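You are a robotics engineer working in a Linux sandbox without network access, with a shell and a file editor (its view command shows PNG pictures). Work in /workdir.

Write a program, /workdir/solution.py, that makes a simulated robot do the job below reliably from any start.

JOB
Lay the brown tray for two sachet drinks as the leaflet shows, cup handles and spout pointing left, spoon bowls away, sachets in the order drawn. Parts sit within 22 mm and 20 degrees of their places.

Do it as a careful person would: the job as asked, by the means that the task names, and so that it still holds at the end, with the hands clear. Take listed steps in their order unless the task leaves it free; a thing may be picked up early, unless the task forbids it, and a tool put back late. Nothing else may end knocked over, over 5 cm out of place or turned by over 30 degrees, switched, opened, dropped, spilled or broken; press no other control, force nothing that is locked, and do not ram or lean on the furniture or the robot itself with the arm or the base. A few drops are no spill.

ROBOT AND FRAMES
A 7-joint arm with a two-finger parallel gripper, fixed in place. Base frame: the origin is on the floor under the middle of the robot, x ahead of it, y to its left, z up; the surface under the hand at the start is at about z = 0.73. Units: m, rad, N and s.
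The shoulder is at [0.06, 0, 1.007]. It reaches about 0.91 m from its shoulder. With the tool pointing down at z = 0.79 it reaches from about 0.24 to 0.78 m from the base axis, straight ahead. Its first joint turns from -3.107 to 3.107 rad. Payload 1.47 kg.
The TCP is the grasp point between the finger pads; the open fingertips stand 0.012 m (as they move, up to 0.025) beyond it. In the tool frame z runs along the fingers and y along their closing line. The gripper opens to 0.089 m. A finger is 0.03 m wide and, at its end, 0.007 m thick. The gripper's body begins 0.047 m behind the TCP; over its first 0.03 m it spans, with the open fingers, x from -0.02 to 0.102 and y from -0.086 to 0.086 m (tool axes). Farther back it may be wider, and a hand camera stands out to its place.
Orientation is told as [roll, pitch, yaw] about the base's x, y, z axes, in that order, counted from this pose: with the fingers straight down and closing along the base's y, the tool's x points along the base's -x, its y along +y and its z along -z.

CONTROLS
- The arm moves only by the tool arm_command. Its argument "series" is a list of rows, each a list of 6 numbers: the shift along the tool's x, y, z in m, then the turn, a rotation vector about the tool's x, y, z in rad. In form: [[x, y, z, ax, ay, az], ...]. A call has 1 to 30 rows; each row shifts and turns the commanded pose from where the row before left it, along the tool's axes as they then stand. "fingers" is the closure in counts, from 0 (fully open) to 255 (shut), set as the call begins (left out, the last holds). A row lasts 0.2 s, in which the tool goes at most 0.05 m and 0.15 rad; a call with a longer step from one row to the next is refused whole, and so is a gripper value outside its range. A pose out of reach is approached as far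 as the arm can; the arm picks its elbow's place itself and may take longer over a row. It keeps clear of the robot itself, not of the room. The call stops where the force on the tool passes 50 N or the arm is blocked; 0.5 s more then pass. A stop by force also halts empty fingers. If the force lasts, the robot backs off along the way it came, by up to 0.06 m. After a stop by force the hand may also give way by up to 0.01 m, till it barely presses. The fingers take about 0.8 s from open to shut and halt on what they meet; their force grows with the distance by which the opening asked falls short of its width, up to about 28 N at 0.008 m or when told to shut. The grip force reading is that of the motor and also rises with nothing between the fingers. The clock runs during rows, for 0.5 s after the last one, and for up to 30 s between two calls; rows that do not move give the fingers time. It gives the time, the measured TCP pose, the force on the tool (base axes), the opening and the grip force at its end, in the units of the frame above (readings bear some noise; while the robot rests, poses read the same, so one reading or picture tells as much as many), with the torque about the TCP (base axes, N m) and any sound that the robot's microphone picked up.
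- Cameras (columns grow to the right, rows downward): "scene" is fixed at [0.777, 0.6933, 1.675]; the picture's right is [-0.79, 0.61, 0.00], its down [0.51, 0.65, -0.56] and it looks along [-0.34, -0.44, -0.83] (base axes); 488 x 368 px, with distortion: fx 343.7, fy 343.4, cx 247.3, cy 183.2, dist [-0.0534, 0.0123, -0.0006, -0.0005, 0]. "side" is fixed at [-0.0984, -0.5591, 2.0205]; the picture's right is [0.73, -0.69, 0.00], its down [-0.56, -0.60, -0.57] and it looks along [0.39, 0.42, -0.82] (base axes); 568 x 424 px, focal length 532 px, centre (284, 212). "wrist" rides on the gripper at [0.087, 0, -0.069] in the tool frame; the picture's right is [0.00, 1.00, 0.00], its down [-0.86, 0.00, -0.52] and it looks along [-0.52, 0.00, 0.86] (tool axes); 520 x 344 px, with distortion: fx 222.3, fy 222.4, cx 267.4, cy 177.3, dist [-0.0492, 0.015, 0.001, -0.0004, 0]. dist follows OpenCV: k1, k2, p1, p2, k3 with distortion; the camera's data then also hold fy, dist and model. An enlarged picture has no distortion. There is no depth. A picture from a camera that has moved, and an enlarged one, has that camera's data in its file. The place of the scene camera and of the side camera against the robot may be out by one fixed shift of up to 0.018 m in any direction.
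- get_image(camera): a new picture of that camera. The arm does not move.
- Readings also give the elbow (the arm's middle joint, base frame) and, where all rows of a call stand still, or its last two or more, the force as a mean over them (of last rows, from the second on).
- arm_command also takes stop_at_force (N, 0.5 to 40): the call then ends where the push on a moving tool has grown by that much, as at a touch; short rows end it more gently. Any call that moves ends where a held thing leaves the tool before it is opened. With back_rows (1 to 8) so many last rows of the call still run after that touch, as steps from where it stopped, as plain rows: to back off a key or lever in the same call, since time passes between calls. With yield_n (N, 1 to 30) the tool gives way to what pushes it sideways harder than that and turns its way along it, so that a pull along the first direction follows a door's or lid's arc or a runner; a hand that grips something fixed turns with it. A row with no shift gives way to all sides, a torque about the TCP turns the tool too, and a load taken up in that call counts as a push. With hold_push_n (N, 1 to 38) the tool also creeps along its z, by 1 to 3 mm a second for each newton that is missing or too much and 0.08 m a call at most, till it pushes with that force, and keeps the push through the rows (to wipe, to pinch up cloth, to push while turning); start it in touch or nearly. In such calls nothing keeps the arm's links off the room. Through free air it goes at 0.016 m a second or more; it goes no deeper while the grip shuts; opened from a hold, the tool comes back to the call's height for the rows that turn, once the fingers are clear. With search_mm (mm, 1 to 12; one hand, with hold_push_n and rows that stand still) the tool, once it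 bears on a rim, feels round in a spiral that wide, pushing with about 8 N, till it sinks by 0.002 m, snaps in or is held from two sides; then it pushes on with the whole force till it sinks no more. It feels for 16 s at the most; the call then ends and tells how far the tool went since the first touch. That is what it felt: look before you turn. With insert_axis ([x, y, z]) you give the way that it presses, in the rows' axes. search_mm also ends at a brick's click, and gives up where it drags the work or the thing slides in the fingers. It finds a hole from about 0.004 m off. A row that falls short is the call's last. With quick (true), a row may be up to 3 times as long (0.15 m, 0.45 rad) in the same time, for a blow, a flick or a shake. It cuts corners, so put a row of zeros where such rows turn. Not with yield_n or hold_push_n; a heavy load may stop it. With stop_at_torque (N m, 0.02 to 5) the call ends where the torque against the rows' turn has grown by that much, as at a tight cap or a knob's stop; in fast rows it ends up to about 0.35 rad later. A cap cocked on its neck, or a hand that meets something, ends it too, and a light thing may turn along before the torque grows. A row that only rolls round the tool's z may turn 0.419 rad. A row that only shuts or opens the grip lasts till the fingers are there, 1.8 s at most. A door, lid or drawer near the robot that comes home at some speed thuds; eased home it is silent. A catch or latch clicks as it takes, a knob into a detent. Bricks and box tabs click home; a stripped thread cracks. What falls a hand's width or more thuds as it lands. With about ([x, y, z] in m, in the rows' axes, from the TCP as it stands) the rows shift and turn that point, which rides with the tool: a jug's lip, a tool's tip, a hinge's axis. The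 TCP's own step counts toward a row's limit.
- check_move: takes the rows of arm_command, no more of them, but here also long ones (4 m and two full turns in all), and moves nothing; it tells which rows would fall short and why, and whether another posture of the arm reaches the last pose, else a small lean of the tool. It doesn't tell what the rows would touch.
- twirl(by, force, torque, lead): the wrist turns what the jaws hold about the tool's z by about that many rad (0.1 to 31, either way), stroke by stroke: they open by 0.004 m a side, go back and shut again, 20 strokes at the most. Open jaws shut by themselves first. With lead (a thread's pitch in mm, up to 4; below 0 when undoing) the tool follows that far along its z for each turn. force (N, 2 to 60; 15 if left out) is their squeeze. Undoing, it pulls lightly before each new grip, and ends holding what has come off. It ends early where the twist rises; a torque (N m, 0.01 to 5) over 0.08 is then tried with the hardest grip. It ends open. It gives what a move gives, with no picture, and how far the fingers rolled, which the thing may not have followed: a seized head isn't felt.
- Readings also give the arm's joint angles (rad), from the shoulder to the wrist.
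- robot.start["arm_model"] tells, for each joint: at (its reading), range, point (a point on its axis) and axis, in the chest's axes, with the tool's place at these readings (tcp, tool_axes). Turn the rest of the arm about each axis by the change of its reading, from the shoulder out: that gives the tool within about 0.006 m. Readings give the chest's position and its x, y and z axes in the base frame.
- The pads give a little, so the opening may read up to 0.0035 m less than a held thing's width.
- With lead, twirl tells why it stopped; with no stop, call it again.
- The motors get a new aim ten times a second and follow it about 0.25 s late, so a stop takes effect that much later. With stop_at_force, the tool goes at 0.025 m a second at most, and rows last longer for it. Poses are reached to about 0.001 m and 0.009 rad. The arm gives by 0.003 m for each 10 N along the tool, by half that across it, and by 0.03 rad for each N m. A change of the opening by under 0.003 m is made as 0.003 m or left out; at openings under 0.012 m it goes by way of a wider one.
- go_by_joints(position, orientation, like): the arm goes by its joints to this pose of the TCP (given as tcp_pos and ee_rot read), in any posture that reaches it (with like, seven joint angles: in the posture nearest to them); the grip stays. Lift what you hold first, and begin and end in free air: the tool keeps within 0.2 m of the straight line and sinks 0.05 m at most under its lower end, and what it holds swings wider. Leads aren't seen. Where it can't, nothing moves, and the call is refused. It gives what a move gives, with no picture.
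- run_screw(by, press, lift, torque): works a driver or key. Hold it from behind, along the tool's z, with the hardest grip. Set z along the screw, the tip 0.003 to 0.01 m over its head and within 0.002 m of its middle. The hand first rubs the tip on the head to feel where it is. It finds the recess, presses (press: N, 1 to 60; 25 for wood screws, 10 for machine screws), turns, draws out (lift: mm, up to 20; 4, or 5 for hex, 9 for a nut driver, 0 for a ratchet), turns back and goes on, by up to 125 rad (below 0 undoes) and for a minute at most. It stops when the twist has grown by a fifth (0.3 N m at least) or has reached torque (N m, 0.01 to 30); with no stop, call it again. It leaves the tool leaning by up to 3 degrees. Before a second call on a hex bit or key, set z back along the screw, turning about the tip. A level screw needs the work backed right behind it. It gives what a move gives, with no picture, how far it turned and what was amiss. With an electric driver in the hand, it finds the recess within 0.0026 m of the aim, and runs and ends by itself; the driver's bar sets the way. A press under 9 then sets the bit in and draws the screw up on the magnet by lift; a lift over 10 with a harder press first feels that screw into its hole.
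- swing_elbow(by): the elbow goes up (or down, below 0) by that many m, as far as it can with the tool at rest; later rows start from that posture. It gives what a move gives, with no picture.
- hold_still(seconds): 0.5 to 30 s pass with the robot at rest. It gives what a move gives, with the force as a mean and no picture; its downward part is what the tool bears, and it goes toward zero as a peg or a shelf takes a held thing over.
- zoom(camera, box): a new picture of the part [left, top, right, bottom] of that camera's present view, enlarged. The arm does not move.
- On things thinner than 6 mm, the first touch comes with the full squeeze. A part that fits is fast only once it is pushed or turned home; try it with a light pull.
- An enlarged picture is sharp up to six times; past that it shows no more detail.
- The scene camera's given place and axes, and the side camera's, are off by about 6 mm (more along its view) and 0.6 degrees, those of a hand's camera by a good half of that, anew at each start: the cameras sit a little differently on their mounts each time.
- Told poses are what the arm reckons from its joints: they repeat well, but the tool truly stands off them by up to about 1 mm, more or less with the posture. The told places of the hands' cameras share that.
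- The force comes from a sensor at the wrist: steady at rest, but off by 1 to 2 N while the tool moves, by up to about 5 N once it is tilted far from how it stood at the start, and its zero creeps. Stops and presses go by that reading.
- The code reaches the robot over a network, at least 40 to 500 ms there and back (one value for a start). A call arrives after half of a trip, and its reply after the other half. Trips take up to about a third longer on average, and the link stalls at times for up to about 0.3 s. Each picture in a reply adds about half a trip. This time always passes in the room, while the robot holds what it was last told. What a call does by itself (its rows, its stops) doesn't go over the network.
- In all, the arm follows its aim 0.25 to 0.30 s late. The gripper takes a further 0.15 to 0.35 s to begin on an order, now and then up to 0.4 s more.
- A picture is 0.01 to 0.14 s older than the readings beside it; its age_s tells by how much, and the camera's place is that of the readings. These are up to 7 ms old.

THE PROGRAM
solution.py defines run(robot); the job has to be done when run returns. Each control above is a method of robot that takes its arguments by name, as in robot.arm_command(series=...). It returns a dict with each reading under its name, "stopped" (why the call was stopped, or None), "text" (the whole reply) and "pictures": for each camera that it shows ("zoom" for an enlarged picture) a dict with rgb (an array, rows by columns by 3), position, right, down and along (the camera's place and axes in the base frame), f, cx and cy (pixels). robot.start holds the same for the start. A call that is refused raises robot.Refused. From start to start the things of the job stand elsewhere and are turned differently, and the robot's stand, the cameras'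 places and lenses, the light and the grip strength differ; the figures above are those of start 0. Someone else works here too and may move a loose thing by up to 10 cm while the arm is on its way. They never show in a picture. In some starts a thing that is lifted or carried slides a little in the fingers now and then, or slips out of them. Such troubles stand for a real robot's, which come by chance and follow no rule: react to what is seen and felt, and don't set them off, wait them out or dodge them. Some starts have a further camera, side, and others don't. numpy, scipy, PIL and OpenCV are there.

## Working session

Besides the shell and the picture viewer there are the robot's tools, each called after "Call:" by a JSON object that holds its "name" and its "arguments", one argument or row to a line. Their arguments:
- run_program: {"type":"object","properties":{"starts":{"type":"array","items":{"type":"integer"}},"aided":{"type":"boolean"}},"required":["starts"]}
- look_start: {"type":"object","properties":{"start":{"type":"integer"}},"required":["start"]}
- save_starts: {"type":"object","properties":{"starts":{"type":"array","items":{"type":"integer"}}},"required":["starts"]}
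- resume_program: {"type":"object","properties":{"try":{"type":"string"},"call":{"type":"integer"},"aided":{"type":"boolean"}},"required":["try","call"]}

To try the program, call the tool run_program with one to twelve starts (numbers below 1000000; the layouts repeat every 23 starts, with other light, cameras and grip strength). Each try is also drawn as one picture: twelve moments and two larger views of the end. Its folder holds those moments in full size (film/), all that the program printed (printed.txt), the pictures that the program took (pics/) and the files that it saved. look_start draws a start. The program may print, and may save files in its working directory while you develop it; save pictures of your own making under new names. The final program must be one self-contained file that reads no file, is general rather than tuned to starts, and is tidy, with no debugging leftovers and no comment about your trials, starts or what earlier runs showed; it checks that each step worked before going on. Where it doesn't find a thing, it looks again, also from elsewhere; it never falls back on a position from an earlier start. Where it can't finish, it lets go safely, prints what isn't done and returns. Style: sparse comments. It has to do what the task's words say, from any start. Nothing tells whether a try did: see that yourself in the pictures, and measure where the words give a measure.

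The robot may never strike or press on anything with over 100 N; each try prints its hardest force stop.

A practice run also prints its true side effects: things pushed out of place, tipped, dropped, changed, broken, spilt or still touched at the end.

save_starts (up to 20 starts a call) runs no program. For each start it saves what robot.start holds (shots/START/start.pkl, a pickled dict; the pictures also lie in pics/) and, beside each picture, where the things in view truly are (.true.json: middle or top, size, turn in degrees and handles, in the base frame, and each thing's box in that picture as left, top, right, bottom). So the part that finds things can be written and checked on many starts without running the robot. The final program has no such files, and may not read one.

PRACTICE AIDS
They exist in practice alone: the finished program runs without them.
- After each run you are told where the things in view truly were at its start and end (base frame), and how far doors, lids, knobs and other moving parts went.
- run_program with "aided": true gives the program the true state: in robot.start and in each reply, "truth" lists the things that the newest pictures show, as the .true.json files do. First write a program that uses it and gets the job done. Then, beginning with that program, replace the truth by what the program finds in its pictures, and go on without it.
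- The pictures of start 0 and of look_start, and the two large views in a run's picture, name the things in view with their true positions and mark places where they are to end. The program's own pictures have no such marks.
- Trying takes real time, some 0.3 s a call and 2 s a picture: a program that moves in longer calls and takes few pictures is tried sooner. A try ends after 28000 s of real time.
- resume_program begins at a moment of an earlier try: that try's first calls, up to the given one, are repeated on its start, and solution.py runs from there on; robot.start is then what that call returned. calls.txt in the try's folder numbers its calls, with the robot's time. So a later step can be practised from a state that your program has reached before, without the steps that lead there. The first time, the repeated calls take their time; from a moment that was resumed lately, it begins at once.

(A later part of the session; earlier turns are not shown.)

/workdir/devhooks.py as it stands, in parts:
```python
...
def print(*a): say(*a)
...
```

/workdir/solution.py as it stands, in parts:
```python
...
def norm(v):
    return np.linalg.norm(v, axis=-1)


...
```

Call:
{"name": "run_program", "arguments": {
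  "starts": [871,872,873,874,875,876,877,878,879,880,881,882]
}}

```text
start 871: the program ran to its end; ended at 914 s after 569 calls; force stops 0; side effects: none; picture: runs/080_start871/film.png
truly, at the start (base frame, m): serving tray middle [0.42, 0.04, 0.74], turned -90.0 degrees; saucer middle [0.303, 0.365, 0.739], turned -86.0 degrees; cup middle [0.487, 0.35, 0.76], turned -21.0 degrees; spoon middle [0.487, 0.493, 0.809], turned -168.0 degrees; saucer middle [0.281, -0.329, 0.739], turned -170.0 degrees; cup middle [0.452, -0.266, 0.76], turned 12.0 degrees; spoon middle [0.493, 0.513, 0.809], turned 130.0 degrees; sachet rack middle [0.531, -0.427, 0.746], turned -111.0 degrees; orange sachet middle [0.646, -0.275, 0.775], turned -90.0 degrees; lemon sachet middle [0.582, -0.275, 0.775], turned -90.0 degrees; berry sachet middle [0.614, -0.275, 0.775], turned -90.0 degrees; hot water pot middle [0.665, 0.379, 0.776], turned -66.0 degrees; pot lid middle [0.345, 0.513, 0.744], turned -76.0 degrees; sugar bowl middle [0.65, -0.429, 0.757], turned -173.0 degrees; sugar lid middle [0.366, -0.48, 0.743], turned 59.0 degrees; leaflet middle [0.739, 0.008, 0.863], turned -101.0 degrees
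truly, at the end (base frame, m): serving tray middle [0.42, 0.04, 0.74], turned -90.0 degrees; saucer middle [0.358, 0.177, 0.744], turned 168.0 degrees; cup middle [0.362, 0.193, 0.77], turned 89.0 degrees; spoon middle [0.378, -0.135, 0.742], turned 0.0 degrees; saucer middle [0.357, -0.031, 0.744], turned -169.0 degrees; cup middle [0.359, -0.021, 0.77], turned 91.0 degrees; spoon middle [0.375, 0.075, 0.742], turned 1.0 degrees; sachet rack middle [0.5, 0.185, 0.751], turned 0.0 degrees; orange sachet middle [0.5, 0.218, 0.78], turned -1.0 degrees; lemon sachet middle [0.501, 0.185, 0.78], turned 0.0 degrees; berry sachet middle [0.5, 0.154, 0.78], turned 0.0 degrees; hot water pot middle [0.509, -0.008, 0.781], turned -90.0 degrees; pot lid middle [0.507, -0.005, 0.834], turned -143.0 degrees; sugar bowl middle [0.517, -0.129, 0.762], turned -158.0 degrees; sugar lid middle [0.518, -0.129, 0.797], turned 104.0 degrees; spoon pot middle [0.503, 0.501, 0.78], turned -101.0 degrees
truly, parts that move: light switch rocker turns from -7 (shut) to 7 (open) degrees: 7 at the start, 7 to 7 on the way, 7 at the end
right spoon: it slipped in the fingers
pot lid: it slipped in the fingers
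The tray is laid.

start 872: the program ran to its end; ended at 1144 s after 541 calls; force stops 0; side effects: none; picture: runs/080_start872/film.png
truly, at the start (base frame, m): serving tray middle [0.47, -0.06, 0.74], turned -90.0 degrees; saucer middle [0.359, 0.271, 0.739], turned -94.0 degrees; cup middle [0.568, 0.248, 0.76], turned -21.0 degrees; spoon middle [0.529, 0.39, 0.809], turned -159.0 degrees; saucer middle [0.362, -0.444, 0.739], turned -93.0 degrees; cup middle [0.529, -0.364, 0.76], turned 25.0 degrees; spoon middle [0.532, 0.411, 0.809], turned 139.0 degrees; sachet rack middle [0.493, -0.581, 0.746], turned 88.0 degrees; orange sachet middle [0.696, -0.375, 0.775], turned -90.0 degrees; lemon sachet middle [0.632, -0.375, 0.775], turned -90.0 degrees; berry sachet middle [0.664, -0.375, 0.775], turned -90.0 degrees; hot water pot middle [0.783, 0.29, 0.776], turned -71.0 degrees; pot lid middle [0.392, 0.45, 0.743], turned -150.0 degrees; sugar bowl middle [0.578, -0.492, 0.757], turned 87.0 degrees; sugar lid middle [0.33, -0.581, 0.743], turned -112.0 degrees
truly, at the end (base frame, m): serving tray middle [0.47, -0.06, 0.74], turned -90.0 degrees; saucer middle [0.407, 0.076, 0.744], turned 152.0 degrees; cup middle [0.41, 0.092, 0.77], turned 89.0 degrees; spoon middle [0.428, -0.234, 0.742], turned 0.0 degrees; saucer middle [0.408, -0.127, 0.744], turned 11.0 degrees; cup middle [0.409, -0.118, 0.77], turned 88.0 degrees; spoon middle [0.422, -0.027, 0.742], turned 1.0 degrees; sachet rack middle [0.545, 0.086, 0.751], turned -179.0 degrees; orange sachet middle [0.545, 0.116, 0.78], turned 1.0 degrees; lemon sachet middle [0.546, 0.086, 0.78], turned 1.0 degrees; berry sachet middle [0.547, 0.052, 0.78], turned 1.0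 degrees; hot water pot middle [0.558, -0.107, 0.781], turned -89.0 degrees; pot lid middle [0.557, -0.102, 0.834], turned 135.0 degrees; sugar bowl middle [0.566, -0.231, 0.762], turned 101.0 degrees; sugar lid middle [0.565, -0.23, 0.797], turned -83.0 degrees; spoon pot middle [0.541, 0.406, 0.78], turned -87.0 degrees
left saucer: it has been moved
The tray is laid.

start 873: the program ran to its end; ended at 941 s after 524 calls; force stops 0; side effects: none; picture: runs/080_start873/film.png
truly, at the start (base frame, m): serving tray middle [0.42, -0.01, 0.74], turned -90.0 degrees; saucer middle [0.289, 0.337, 0.739], turned -70.0 degrees; cup middle [0.516, 0.301, 0.76], turned -34.0 degrees; spoon middle [0.466, 0.453, 0.809], turned -139.0 degrees; saucer middle [0.292, -0.332, 0.739], turned 176.0 degrees; cup middle [0.479, -0.314, 0.76], turned 25.0 degrees; spoon middle [0.462, 0.474, 0.809], turned 159.0 degrees; sachet rack middle [0.407, -0.487, 0.746], turned -76.0 degrees; orange sachet middle [0.646, -0.325, 0.775], turned -90.0 degrees; lemon sachet middle [0.582, -0.325, 0.775], turned -90.0 degrees; berry sachet middle [0.614, -0.325, 0.775], turned -90.0 degrees; hot water pot middle [0.679, 0.286, 0.776], turned -129.0 degrees; pot lid middle [0.303, 0.495, 0.743], turned -78.0 degrees; sugar bowl middle [0.619, -0.425, 0.757], turned -72.0 degrees; sugar lid middle [0.53, -0.475, 0.743], turned -167.0 degrees; spoon pot middle [0.478, 0.467, 0.78], turned -73.0 degrees
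truly, at the end (base frame, m): serving tray middle [0.42, -0.01, 0.74], turned -90.0 degrees; saucer middle [0.357, 0.124, 0.744], turned -155.0 degrees; cup middle [0.361, 0.139, 0.77], turned 86.0 degrees; spoon middle [0.379, -0.187, 0.742], turned 1.0 degrees; saucer middle [0.36, -0.082, 0.744], turned -123.0 degrees; cup middle [0.363, -0.074, 0.77], turned 88.0 degrees; spoon middle [0.376, 0.023, 0.742], turned 0.0 degrees; sachet rack middle [0.506, 0.132, 0.751], turned 0.0 degrees; orange sachet middle [0.506, 0.165, 0.78], turned 0.0 degrees; lemon sachet middle [0.506, 0.133, 0.78], turned 0.0 degrees; berry sachet middle [0.507, 0.101, 0.78], turned 0.0 degrees; hot water pot middle [0.509, -0.06, 0.781], turned -90.0 degrees; pot lid middle [0.511, -0.055, 0.834], turned -139.0 degrees; sugar bowl middle [0.517, -0.182, 0.762], turned -37.0 degrees; sugar lid middle [0.518, -0.182, 0.797], turned -137.0 degrees; spoon pot middle [0.475, 0.471, 0.78], turned -67.0 degrees
truly, parts that move: light switch rocker turns from -7 (shut) to 7 (open) degrees: 7 at the start, 7 to 7 on the way, 7 at the end
The tray is laid.

start 874: the program ran to its end; ended at 929 s after 546 calls; force stops 0; side effects: none; picture: runs/080_start874/film.png
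truly, at the start (base frame, m): serving tray middle [0.47, 0.04, 0.74], turned -90.0 degrees; saucer middle [0.362, 0.399, 0.739], turned -95.0 degrees; cup middle [0.543, 0.352, 0.76], turned 5.0 degrees; spoon middle [0.515, 0.509, 0.809], turned -130.0 degrees; saucer middle [0.353, -0.288, 0.739], turned -86.0 degrees; cup middle [0.529, -0.264, 0.76], turned 25.0 degrees; spoon middle [0.507, 0.529, 0.809], turned 167.0 degrees; sachet rack middle [0.506, -0.427, 0.746], turned -169.0 degrees; orange sachet middle [0.696, -0.275, 0.775], turned -90.0 degrees; lemon sachet middle [0.632, -0.275, 0.775], turned -90.0 degrees; berry sachet middle [0.664, -0.275, 0.775], turned -90.0 degrees; hot water pot middle [0.715, 0.337, 0.776], turned 107.0 degrees; pot lid middle [0.737, 0.477, 0.743], turned 37.0 degrees; sugar bowl middle [0.614, -0.462, 0.757], turned 21.0 degrees; sugar lid middle [0.39, -0.449, 0.743], turned 19.0 degrees; leaflet middle [0.774, 0.009, 0.863], turned -98.0 degrees
truly, at the end (base frame, m): serving tray middle [0.47, 0.04, 0.74], turned -90.0 degrees; saucer middle [0.409, 0.176, 0.744], turned 157.0 degrees; cup middle [0.412, 0.192, 0.77], turned 88.0 degrees; spoon middle [0.429, -0.134, 0.742], turned -1.0 degrees; saucer middle [0.41, -0.028, 0.744], turned -12.0 degrees; cup middle [0.413, -0.018, 0.77], turned 89.0 degrees; spoon middle [0.424, 0.073, 0.742], turned 1.0 degrees; sachet rack middle [0.55, 0.185, 0.751], turned -1.0 degrees; orange sachet middle [0.55, 0.218, 0.78], turned -1.0 degrees; lemon sachet middle [0.55, 0.185, 0.78], turned 0.0 degrees; berry sachet middle [0.55, 0.152, 0.78], turned 0.0 degrees; hot water pot middle [0.558, -0.006, 0.781], turned -90.0 degrees; pot lid middle [0.557, -0.001, 0.834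], turned -22.0 degrees; sugar bowl middle [0.566, -0.13, 0.762], turned 51.0 degrees; sugar lid middle [0.568, -0.13, 0.797], turned 64.0 degrees; leaflet middle [0.774, 0.009, 0.863], turned -98.0 degrees
truly, parts that move: light switch rocker turns from -7 (shut) to 7 (open) degrees: 7 at the start, 7 to 7 on the way, 7 at the end
left saucer: it slipped in the fingers
The tray is laid.

start 875: the program ran to its end; ended at 868 s after 541 calls; force stops 0; side effects: none; picture: runs/080_start875/film.png
truly, at the start (base frame, m): serving tray middle [0.432, -0.024, 0.74], turned -88.0 degrees; saucer middle [0.285, 0.407, 0.739], turned 108.0 degrees; cup middle [0.5, 0.303, 0.76], turned 4.0 degrees; spoon middle [0.481, 0.416, 0.809], turned -162.0 degrees; saucer middle [0.298, -0.363, 0.739], turned -92.0 degrees; cup middle [0.483, -0.348, 0.76], turned -6.0 degrees; spoon middle [0.484, 0.437, 0.809], turned 136.0 degrees; sachet rack middle [0.447, -0.507, 0.746], turned 159.0 degrees; orange sachet middle [0.646, -0.325, 0.775], turned -90.0 degrees; lemon sachet middle [0.582, -0.325, 0.775], turned -90.0 degrees; berry sachet middle [0.614, -0.325, 0.775], turned -90.0 degrees; hot water pot middle [0.68, 0.373, 0.776], turned -38.0 degrees; pot lid middle [0.4, 0.558, 0.743], turned -106.0 degrees; sugar bowl middle [0.647, -0.428, 0.757], turned -111.0 degrees; sugar lid middle [0.312, -0.534, 0.743], turned -50.0 degrees
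truly, at the end (base frame, m): serving tray middle [0.432, -0.024, 0.74], turned -88.0 degrees; saucer middle [0.366, 0.112, 0.744], turned -11.0 degrees; cup middle [0.37, 0.126, 0.77], turned 91.0 degrees; spoon middle [0.399, -0.201, 0.742], turned 1.0 degrees; saucer middle [0.373, -0.097, 0.744], turned 1.0 degrees; cup middle [0.374, -0.088, 0.77], turned 95.0 degrees; spoon middle [0.385, 0.009, 0.742], turned 2.0 degrees; sachet rack middle [0.508, 0.122, 0.751], turned -180.0 degrees; orange sachet middle [0.508, 0.153, 0.78], turned 0.0 degrees; lemon sachet middle [0.507, 0.12, 0.78], turned 0.0 degrees; berry sachet middle [0.509, 0.091, 0.78], turned 1.0 degrees; hot water pot middle [0.522, -0.069, 0.781], turned -88.0 degrees; pot lid middle [0.522, -0.064, 0.834], turned 180.0 degrees; sugar bowl middle [0.533, -0.192, 0.762], turned -95.0 degrees; sugar lid middle [0.533, -0.193, 0.797], turned -18.0 degrees; spoon pot middle [0.497, 0.424, 0.78], turned -96.0 degrees
truly, parts that move: light switch rocker turns from -7 (shut) to 7 (open) degrees: 7 at the start, 7 to 7 on the way, 7 at the end
pot: the fingers met something
The tray is laid.

start 876: the program ran to its end; ended at 925 s after 551 calls; force stops 0; side effects: none; picture: runs/080_start876/film.png
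truly, at the start (base frame, m): serving tray middle [0.42, 0.09, 0.74], turned -90.0 degrees; saucer middle [0.301, 0.438, 0.739], turned -87.0 degrees; cup middle [0.507, 0.396, 0.76], turned 2.0 degrees; spoon middle [0.455, 0.515, 0.809], turned -156.0 degrees; saucer middle [0.281, -0.259, 0.739], turned -90.0 degrees; cup middle [0.466, -0.239, 0.76], turned 20.0 degrees; spoon middle [0.457, 0.536, 0.809], turned 142.0 degrees; sachet rack middle [0.441, -0.396, 0.746], turned 147.0 degrees; orange sachet middle [0.646, -0.225, 0.775], turned -90.0 degrees; lemon sachet middle [0.582, -0.225, 0.775], turned -90.0 degrees; berry sachet middle [0.614, -0.225, 0.775], turned -90.0 degrees; hot water pot middle [0.646, 0.482, 0.776], turned -88.0 degrees; pot lid middle [0.401, 0.649, 0.743], turned 45.0 degrees; sugar bowl middle [0.559, -0.397, 0.757], turned -178.0 degrees; sugar lid middle [0.301, -0.396, 0.743], turned -174.0 degrees; leaflet middle [0.716, 0.08, 0.863], turned -99.0 degrees
truly, at the end (base frame, m): serving tray middle [0.42, 0.09, 0.74], turned -90.0 degrees; saucer middle [0.363, 0.228, 0.744], turned 137.0 degrees; cup middle [0.369, 0.244, 0.77], turned 87.0 degrees; spoon middle [0.383, -0.087, 0.742], turned -1.0 degrees; saucer middle [0.365, 0.016, 0.744], turned -16.0 degrees; cup middle [0.369, 0.026, 0.77], turned 88.0 degrees; spoon middle [0.374, 0.123, 0.742], turned 1.0 degrees; sachet rack middle [0.505, 0.233, 0.751], turned -179.0 degrees; orange sachet middle [0.505, 0.264, 0.78], turned 0.0 degrees; lemon sachet middle [0.504, 0.235, 0.78], turned 1.0 degrees; berry sachet middle [0.505, 0.201, 0.78], turned 2.0 degrees; hot water pot middle [0.51, 0.04, 0.781], turned -89.0 degrees; pot lid middle [0.51, 0.044,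 0.834], turned -14.0 degrees; sugar bowl middle [0.519, -0.081, 0.762], turned -137.0 degrees; sugar lid middle [0.52, -0.081, 0.797], turned -128.0 degrees; leaflet middle [0.716, 0.08, 0.863], turned -99.0 degrees
truly, parts that move: light switch rocker turns from -7 (shut) to 7 (open) degrees: 7 at the start, 7 to 7 on the way, 7 at the end
left saucer: the fingers met something
sugar bowl: it has been moved
The tray is laid.

start 877: the program ran to its end; ended at 848 s after 521 calls; force stops 0; side effects: none; picture: runs/080_start877/film.png
truly, at the start (base frame, m): serving tray middle [0.47, -0.01, 0.74], turned -90.0 degrees; saucer middle [0.351, 0.325, 0.739], turned -96.0 degrees; cup middle [0.529, 0.295, 0.76], turned -25.0 degrees; spoon middle [0.537, 0.426, 0.809], turned -178.0 degrees; saucer middle [0.342, -0.399, 0.739], turned 107.0 degrees; cup middle [0.529, -0.314, 0.76], turned 25.0 degrees; spoon middle [0.546, 0.445, 0.809], turned 120.0 degrees; sachet rack middle [0.817, -0.324, 0.746], turned 76.0 degrees; orange sachet middle [0.696, -0.325, 0.775], turned -90.0 degrees; lemon sachet middle [0.632, -0.325, 0.775], turned -90.0 degrees; berry sachet middle [0.664, -0.325, 0.775], turned -90.0 degrees; hot water pot middle [0.756, 0.365, 0.776], turned -30.0 degrees; pot lid middle [0.327, 0.491, 0.744], turned -109.0 degrees; sugar bowl middle [0.556, -0.504, 0.757], turned -61.0 degrees; sugar lid middle [0.426, -0.567, 0.743], turned 137.0 degrees; leaflet middle [0.809, -0.009, 0.863], turned -88.0 degrees
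truly, at the end (base frame, m): serving tray middle [0.47, -0.01, 0.74], turned -90.0 degrees; saucer middle [0.407, 0.127, 0.744], turned 157.0 degrees; cup middle [0.409, 0.142, 0.77], turned 89.0 degrees; spoon middle [0.427, -0.185, 0.742], turned 0.0 degrees; saucer middle [0.408, -0.079, 0.744], turned -164.0 degrees; cup middle [0.409, -0.07, 0.77], turned 91.0 degrees; spoon middle [0.425, 0.025, 0.742], turned 1.0 degrees; sachet rack middle [0.548, 0.137, 0.751], turned 178.0 degrees; orange sachet middle [0.549, 0.167, 0.78], turned -2.0 degrees; lemon sachet middle [0.548, 0.135, 0.78], turned -2.0 degrees; berry sachet middle [0.548, 0.106, 0.78], turned -1.0 degrees; hot water pot middle [0.56, -0.058, 0.781], turned -90.0 degrees; pot lid middle [0.559, -0.054, 0.834], turned -169.0 degrees; sugar bowl middle [0.565, -0.181, 0.762], turned -31.0 degrees; sugar lid middle [0.565, -0.18, 0.797], turned -177.0 degrees; spoon pot middle [0.555, 0.433, 0.78], turned -108.0 degrees
The tray is laid.

start 878: the program ran to its end; ended at 981 s after 524 calls; force stops 0; side effects: none; picture: runs/080_start878/film.png
truly, at the start (base frame, m): serving tray middle [0.455, -0.069, 0.74], turned -88.0 degrees; saucer middle [0.303, 0.314, 0.739], turned -101.0 degrees; cup middle [0.476, 0.242, 0.76], turned -18.0 degrees; spoon middle [0.48, 0.369, 0.809], turned -158.0 degrees; saucer middle [0.291, -0.44, 0.739], turned -101.0 degrees; cup middle [0.451, -0.395, 0.76], turned 77.0 degrees; spoon middle [0.482, 0.39, 0.809], turned 139.0 degrees; sachet rack middle [0.56, -0.532, 0.746], turned -171.0 degrees; orange sachet middle [0.646, -0.375, 0.775], turned -90.0 degrees; lemon sachet middle [0.582, -0.375, 0.775], turned -90.0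 degrees; berry sachet middle [0.614, -0.375, 0.775], turned -90.0 degrees; hot water pot middle [0.65, 0.363, 0.776], turned 150.0 degrees; pot lid middle [0.284, 0.511, 0.743], turned 62.0 degrees; sugar bowl middle [0.665, -0.505, 0.757], turned -66.0 degrees; sugar lid middle [0.308, -0.593, 0.743], turned -54.0 degrees; spoon pot middle [0.495, 0.379, 0.78], turned -93.0 degrees
truly, at the end (base frame, m): serving tray middle [0.455, -0.069, 0.74], turned -88.0 degrees; saucer middle [0.386, 0.064, 0.744], turned -159.0 degrees; cup middle [0.389, 0.078, 0.77], turned 90.0 degrees; spoon middle [0.42, -0.244, 0.742], turned 3.0 degrees; saucer middle [0.397, -0.145, 0.744], turned 7.0 degrees; cup middle [0.395, -0.136, 0.77], turned 91.0 degrees; spoon middle [0.409, -0.038, 0.742], turned 2.0 degrees; sachet rack middle [0.529, 0.077, 0.751], turned -178.0 degrees; orange sachet middle [0.529, 0.107, 0.78], turned 1.0 degrees; lemon sachet middle [0.529, 0.079, 0.78], turned 2.0 degrees; berry sachet middle [0.53, 0.046, 0.78], turned 3.0 degrees; hot water pot middle [0.542, -0.118, 0.781], turned -87.0 degrees; pot lid middle [0.543, -0.114, 0.834], turned -7.0 degrees; sugar bowl middle [0.556, -0.237, 0.762], turned -64.0 degrees; sugar lid middle [0.556, -0.238, 0.797], turned -22.0 degrees; spoon pot middle [0.493, 0.386, 0.78], turned -84.0 degrees
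truly, parts that move: light switch rocker turns from -7 (shut) to 7 (open) degrees: 7 at the start, 7 to 7 on the way, 7 at the end
The tray is laid.

start 879: the program ran to its end; ended at 886 s after 529 calls; force stops 0; side effects: none; picture: runs/080_start879/film.png
truly, at the start (base frame, m): serving tray middle [0.47, -0.06, 0.74], turned -90.0 degrees; saucer middle [0.346, 0.3, 0.739], turned -95.0 degrees; cup middle [0.548, 0.249, 0.76], turned -20.0 degrees; spoon middle [0.507, 0.392, 0.809], turned -161.0 degrees; saucer middle [0.353, -0.399, 0.739], turned -96.0 degrees; cup middle [0.532, -0.372, 0.76], turned 29.0 degrees; spoon middle [0.511, 0.413, 0.809], turned 137.0 degrees; sachet rack middle [0.46, -0.547, 0.746], turned -104.0 degrees; orange sachet middle [0.696, -0.375, 0.775], turned -90.0 degrees; lemon sachet middle [0.632, -0.375, 0.775], turned -90.0 degrees; berry sachet middle [0.664, -0.375, 0.775], turned -90.0 degrees; hot water pot middle [0.714, 0.255, 0.776], turned -7.0 degrees; pot lid middle [0.642, 0.436, 0.744], turned -63.0 degrees; sugar bowl middle [0.741, -0.486, 0.757], turned -54.0 degrees; sugar lid middle [0.323, -0.573, 0.743], turned -18.0 degrees
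truly, at the end (base frame, m): serving tray middle [0.47, -0.06, 0.74], turned -90.0 degrees; saucer middle [0.409, 0.08, 0.744], turned -170.0 degrees; cup middle [0.412, 0.096, 0.77], turned 89.0 degrees; spoon middle [0.428, -0.234, 0.742], turned 0.0 degrees; saucer middle [0.409, -0.128, 0.744], turned -6.0 degrees; cup middle [0.408, -0.12, 0.77], turned 90.0 degrees; spoon middle [0.425, -0.024, 0.742], turned 0.0 degrees; sachet rack middle [0.549, 0.085, 0.751], turned 0.0 degrees; orange sachet middle [0.55, 0.116, 0.78], turned 0.0 degrees; lemon sachet middle [0.55, 0.085, 0.78], turned 0.0 degrees; berry sachet middle [0.55, 0.054, 0.78], turned 1.0 degrees; hot water pot middle [0.559, -0.108, 0.781], turned -89.0 degrees; pot lid middle [0.558, -0.104, 0.834], turned -109.0 degrees; sugar bowl middle [0.566, -0.231, 0.762], turned -70.0 degrees; sugar lid middle [0.566, -0.231, 0.797], turned 12.0 degrees; spoon pot middle [0.523, 0.401, 0.78], turned -95.0 degrees
truly, parts that move: light switch rocker turns from -7 (shut) to 7 (open) degrees: 7 at the start, 7 to 7 on the way, 7 at the end
The tray is laid.

start 880: the program ran to its end; ended at 896 s after 523 calls; force stops 0; side effects: none; picture: runs/080_start880/film.png
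truly, at the start (base frame, m): serving tray middle [0.42, 0.09, 0.74], turned -90.0 degrees; saucer middle [0.311, 0.425, 0.739], turned -95.0 degrees; cup middle [0.479, 0.395, 0.76], turned -25.0 degrees; spoon middle [0.489, 0.516, 0.809], turned -157.0 degrees; saucer middle [0.304, -0.235, 0.739], turned -99.0 degrees; cup middle [0.479, -0.214, 0.76], turned 25.0 degrees; spoon middle [0.492, 0.537, 0.809], turned 140.0 degrees; sachet rack middle [0.456, -0.369, 0.746], turned 14.0 degrees; orange sachet middle [0.646, -0.225, 0.775], turned -90.0 degrees; lemon sachet middle [0.582, -0.225, 0.775], turned -90.0 degrees; berry sachet middle [0.614, -0.225, 0.775], turned -90.0 degrees; hot water pot middle [0.696, 0.487, 0.776], turned -141.0 degrees; pot lid middle [0.309, 0.569, 0.744], turned -130.0 degrees; sugar bowl middle [0.688, -0.329, 0.757], turned 142.0 degrees; sugar lid middle [0.293, -0.415, 0.743], turned 128.0 degrees; spoon pot middle [0.505, 0.526, 0.78], turned -92.0 degrees
truly, at the end (base frame, m): serving tray middle [0.42, 0.09, 0.74], turned -90.0 degrees; saucer middle [0.358, 0.234, 0.744], turned 101.0 degrees; cup middle [0.359, 0.244, 0.77], turned 93.0 degrees; spoon middle [0.379, -0.083, 0.742], turned 0.0 degrees; saucer middle [0.361, 0.022, 0.744], turned -54.0 degrees; cup middle [0.365, 0.032, 0.77], turned 90.0 degrees; spoon middle [0.375, 0.131, 0.742], turned -1.0 degrees; sachet rack middle [0.502, 0.237, 0.751], turned -179.0 degrees; orange sachet middle [0.502, 0.268, 0.78], turned 0.0 degrees; lemon sachet middle [0.502, 0.236, 0.78], turned 1.0 degrees; berry sachet middle [0.503, 0.203, 0.78], turned 1.0 degrees; hot water pot middle [0.511, 0.044, 0.781], turned -90.0 degrees; pot lid middle [0.511,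 0.047, 0.834], turned 169.0 degrees; sugar bowl middle [0.517, -0.078, 0.762], turned 157.0 degrees; sugar lid middle [0.518, -0.079, 0.797], turned 175.0 degrees; leaflet middle [0.707, 0.124, 0.863], turned -84.0 degrees
truly, parts that move: light switch rocker turns from -7 (shut) to 7 (open) degrees: 7 at the start, 7 to 7 on the way, 7 at the end
The tray is laid.

start 881: the program ran to its end; ended at 971 s after 552 calls; force stops 0; side effects: none; picture: runs/080_start881/film.png
truly, at the start (base frame, m): serving tray middle [0.42, 0.04, 0.74], turned -90.0 degrees; saucer middle [0.289, 0.36, 0.739], turned -91.0 degrees; cup middle [0.471, 0.347, 0.76], turned -12.0 degrees; spoon middle [0.476, 0.512, 0.809], turned -144.0 degrees; saucer middle [0.277, -0.313, 0.739], turned -111.0 degrees; cup middle [0.479, -0.264, 0.76], turned 25.0 degrees; spoon middle [0.473, 0.532, 0.809], turned 154.0 degrees; sachet rack middle [0.45, -0.39, 0.746], turned 0.0 degrees; orange sachet middle [0.646, -0.275, 0.775], turned -90.0 degrees; lemon sachet middle [0.582, -0.275, 0.775], turned -90.0 degrees; berry sachet middle [0.614, -0.275, 0.775], turned -90.0 degrees; hot water pot middle [0.659, 0.353, 0.776], turned -70.0 degrees; pot lid middle [0.337, 0.547, 0.743], turned -88.0 degrees; sugar bowl middle [0.565, -0.452, 0.757], turned -150.0 degrees; sugar lid middle [0.438, -0.493, 0.743], turned -41.0 degrees; leaflet middle [0.712, -0.006, 0.863], turned -87.0 degrees
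truly, at the end (base frame, m): serving tray middle [0.42, 0.04, 0.74], turned -90.0 degrees; saucer middle [0.361, 0.177, 0.744], turned 163.0 degrees; cup middle [0.365, 0.192, 0.77], turned 88.0 degrees; spoon middle [0.38, -0.135, 0.742], turned 1.0 degrees; saucer middle [0.361, -0.033, 0.744], turned -65.0 degrees; cup middle [0.365, -0.024, 0.77], turned 90.0 degrees; spoon middle [0.38, 0.075, 0.742], turned 0.0 degrees; sachet rack middle [0.508, 0.185, 0.751], turned -180.0 degrees; orange sachet middle [0.508, 0.217, 0.78], turned 0.0 degrees; lemon sachet middle [0.51, 0.183, 0.78], turned 0.0 degrees; berry sachet middle [0.51, 0.154, 0.78], turned 0.0 degrees; hot water pot middle [0.513, -0.009, 0.781], turned -90.0 degrees; pot lid middle [0.512, -0.005, 0.834], turned -149.0 degrees; sugar bowl middle [0.518, -0.131, 0.762], turned -119.0 degrees; sugar lid middle [0.519, -0.13, 0.797], turned -11.0 degrees; spoon pot middle [0.488, 0.525, 0.78], turned -78.0 degrees
truly, parts that move: light switch rocker turns from -7 (shut) to 7 (open) degrees: 7 at the start, 7 to 7 on the way, 7 at the end
pot: it has been moved
rack: the fingers met something
The tray is laid.

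start 882: the program ran to its end; ended at 968 s after 524 calls; force stops 0; side effects: none; picture: runs/080_start882/film.png
truly, at the start (base frame, m): serving tray middle [0.47, -0.01, 0.74], turned -90.0 degrees; saucer middle [0.315, 0.378, 0.739], turned -114.0 degrees; cup middle [0.521, 0.298, 0.76], turned -27.0 degrees; spoon middle [0.584, 0.434, 0.809], turned -149.0 degrees; saucer middle [0.35, -0.35, 0.739], turned -84.0 degrees; cup middle [0.529, -0.314, 0.76], turned 25.0 degrees; spoon middle [0.583, 0.455, 0.809], turned 148.0 degrees; sachet rack middle [0.533, -0.475, 0.746], turned -6.0 degrees; orange sachet middle [0.696, -0.325, 0.775], turned -90.0 degrees; lemon sachet middle [0.632, -0.325, 0.775], turned -90.0 degrees; berry sachet middle [0.664, -0.325, 0.775], turned -90.0 degrees; hot water pot middle [0.723, 0.38, 0.776], turned -80.0 degrees; pot lid middle [0.365, 0.547, 0.743], turned -134.0 degrees; sugar bowl middle [0.747, -0.455, 0.757], turned -35.0 degrees; sugar lid middle [0.438, -0.559, 0.743], turned 19.0 degrees
truly, at the end (base frame, m): serving tray middle [0.47, -0.01, 0.74], turned -90.0 degrees; saucer middle [0.409, 0.128, 0.744], turned 140.0 degrees; cup middle [0.411, 0.143, 0.77], turned 89.0 degrees; spoon middle [0.427, -0.182, 0.742], turned 0.0 degrees; saucer middle [0.41, -0.075, 0.744], turned -10.0 degrees; cup middle [0.412, -0.066, 0.77], turned 90.0 degrees; spoon middle [0.423, 0.027, 0.742], turned 0.0 degrees; sachet rack middle [0.548, 0.136, 0.751], turned -1.0 degrees; orange sachet middle [0.548, 0.168, 0.78], turned -2.0 degrees; lemon sachet middle [0.548, 0.134, 0.78], turned -1.0 degrees; berry sachet middle [0.547, 0.103, 0.78], turned 0.0 degrees; hot water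 pot middle [0.558, -0.057, 0.781], turned -89.0 degrees; pot lid middle [0.557, -0.052, 0.834], turned 166.0 degrees; sugar bowl middle [0.565, -0.18, 0.762], turned -49.0 degrees; sugar lid middle [0.565, -0.179, 0.797], turned 64.0 degrees; spoon pot middle [0.597, 0.447, 0.78], turned -82.0 degrees
The tray is laid.
```

```bash
cd /workdir && python3 - <<'E'
import numpy as np
# tray x y yaw | L saucer, R saucer, R spoon, L spoon, rack, pot, bowl, orange, lemon, berry (x y) | yaws: cups, spoons, rack, pot
T='''871 420 40 0 358 177 357 -31 378 -135 375 75 500 185 509 -8 517 -129 500 218 501 185 500 154 89 91 0 1 0 -90
872 470 -60 0 407 76 408 -127 428 -234 422 -27 545 86 558 -107 566 -231 545 116 546 86 547 52 89 88 0 1 1 -89
873 420 -10 0 357 124 360 -82 379 -187 376 23 506 132 509 -60 517 -182 506 165 506 133 507 101 86 88 1 0 0 -90
874 470 40 0 409 176 410 -28 429 -134 424 73 550 185 558 -6 566 -130 550 218 550 185 550 152 88 89 -1 1 -1 -90
875 432 -24 2 366 112 373 -97 399 -201 385 9 508 122 522 -69 533 -192 508 153 507 120 509 91 91 95 1 2 0 -88
876 420 90 0 363 228 365 16 383 -87 374 123 505 233 510 40 519 -81 505 264 504 235 505 201 87 88 -1 1 1 -89
877 470 -10 0 407 127 408 -79 427 -185 425 25 548 137 560 -58 565 -181 549 167 548 135 548 106 89 91 0 1 -2 -90
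878 455 -69 2 386 64 397 -145 420 -244 409 -38 529 77 542 -118 556 -237 529 107 529 79 530 46 90 91 3 2 2 -87
879 470 -60 0 409 80 409 -128 428 -234 425 -24 549 85 559 -108 566 -231 550 116 550 85 550 54 89 90 0 0 0 -89
880 420 90 0 358 234 361 22 379 -83 375 131 502 237 511 44 517 -78 502 268 502 236 503 203 93 90 0 -1 1 -90
881 420 40 0 361 177 361 -33 380 -135 380 75 508 185 513 -9 518 -131 508 217 510 183 510 154 88 90 1 0 0 -90
882 470 -10 0 409 128 410 -75 427 -182 423 27 548 136 558 -57 565 -180 548 168 548 134 547 103 89 90 0 0 -1 -89'''
G=np.array([(-58,137),(-58,-73),(-43,-176),(-43,34),(86,143),(88,-45),(95,-172),(86,175),(86,143),(86,111)])
for l in T.split('\n'):
    v=np.array(l.split(),float); a=np.radians(v[3]); R=np.array([[np.cos(a),-np.sin(a)],[np.sin(a),np.cos(a)]])
    d=np.linalg.norm((v[4:24].reshape(-1,2)-v[1:3])@R-G,axis=1); y=np.abs(v[24:]-v[3]-[90,90,0,0,0,-90])
    print(int(v[0]),'worst %.0f mm, %.0f deg'%(d.max(),y.max()))
E
md5sum solution.py runs/080_start882/solution.py; grep -n -i -E "truth|open\(|pickle|debug|trial|start [0-9]|run [0-9]" solution.py; grep -c "print(" solution.py; grep -h -c slipped runs/079_*/printed.txt runs/080_*/printed.txt | tr '\n' ' '; echo; cat runs/079_*/printed.txt runs/080_*/printed.txt | sed 's/.*: //' | sort | uniq -c
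```

```text
871 worst 7 mm, 1 deg
872 worst 11 mm, 2 deg
873 worst 6 mm, 4 deg
874 worst 7 mm, 2 deg
875 worst 6 mm, 3 deg
876 worst 6 mm, 3 deg
877 worst 9 mm, 2 deg
878 worst 8 mm, 2 deg
879 worst 7 mm, 1 deg
880 worst 8 mm, 3 deg
881 worst 6 mm, 2 deg
882 worst 9 mm, 1 deg
e664a7247d8d7813cc445947cb5fa627  solution.py
e664a7247d8d7813cc445947cb5fa627  runs/080_start882/solution.py
4
0 0 0 2 0 0 0 0 0 0 2 0 2 0 0 1 0 0 0 0 0 0 0 0 
     24 The tray is laid.
      8 it has been moved
      7 it slipped in the fingers
      6 the fingers met something
      1 the grip missed
```

View /workdir/runs/080_start871/film.png

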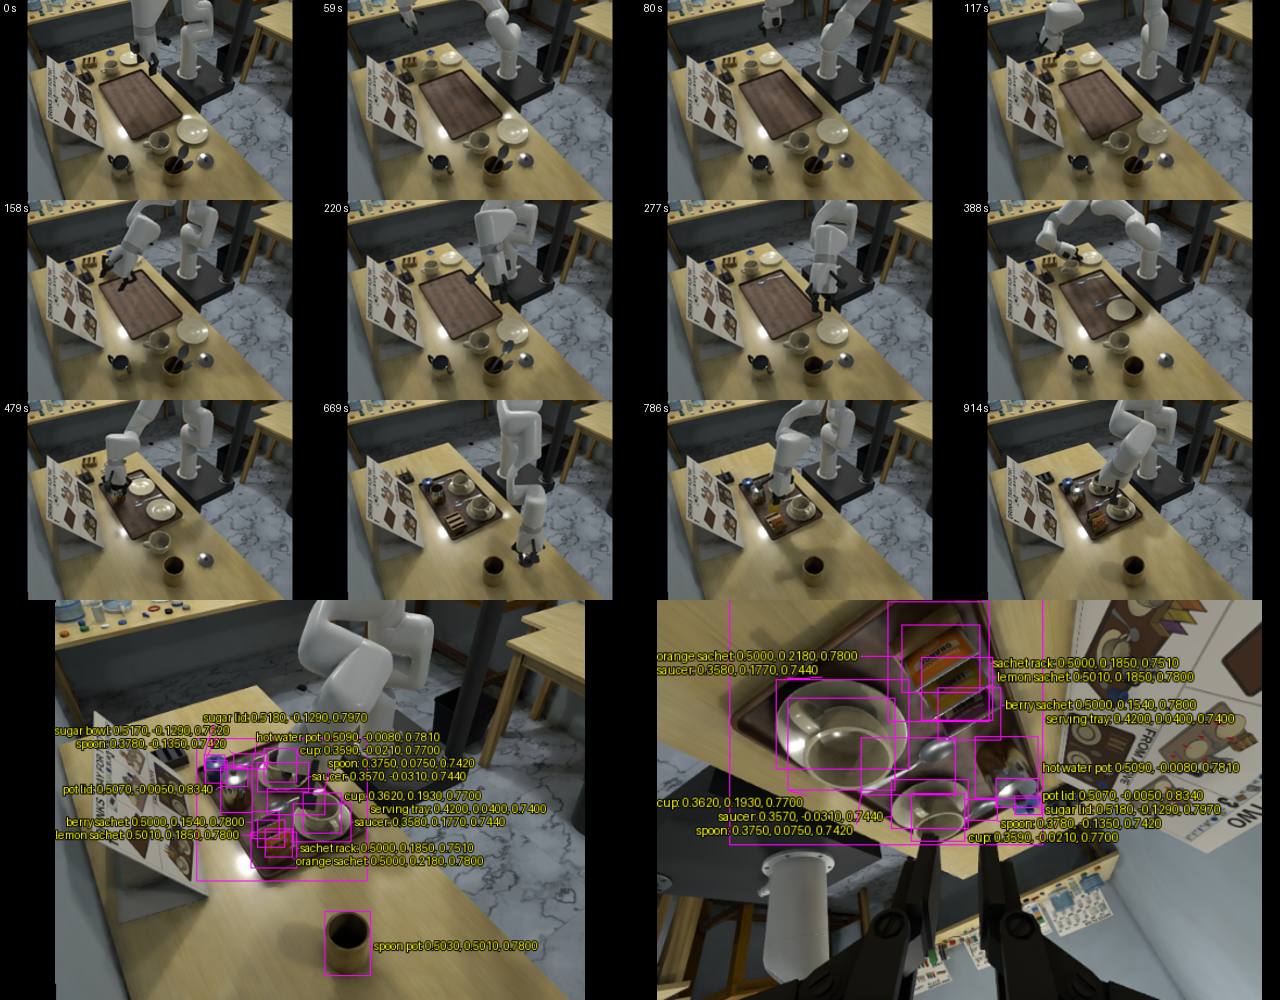

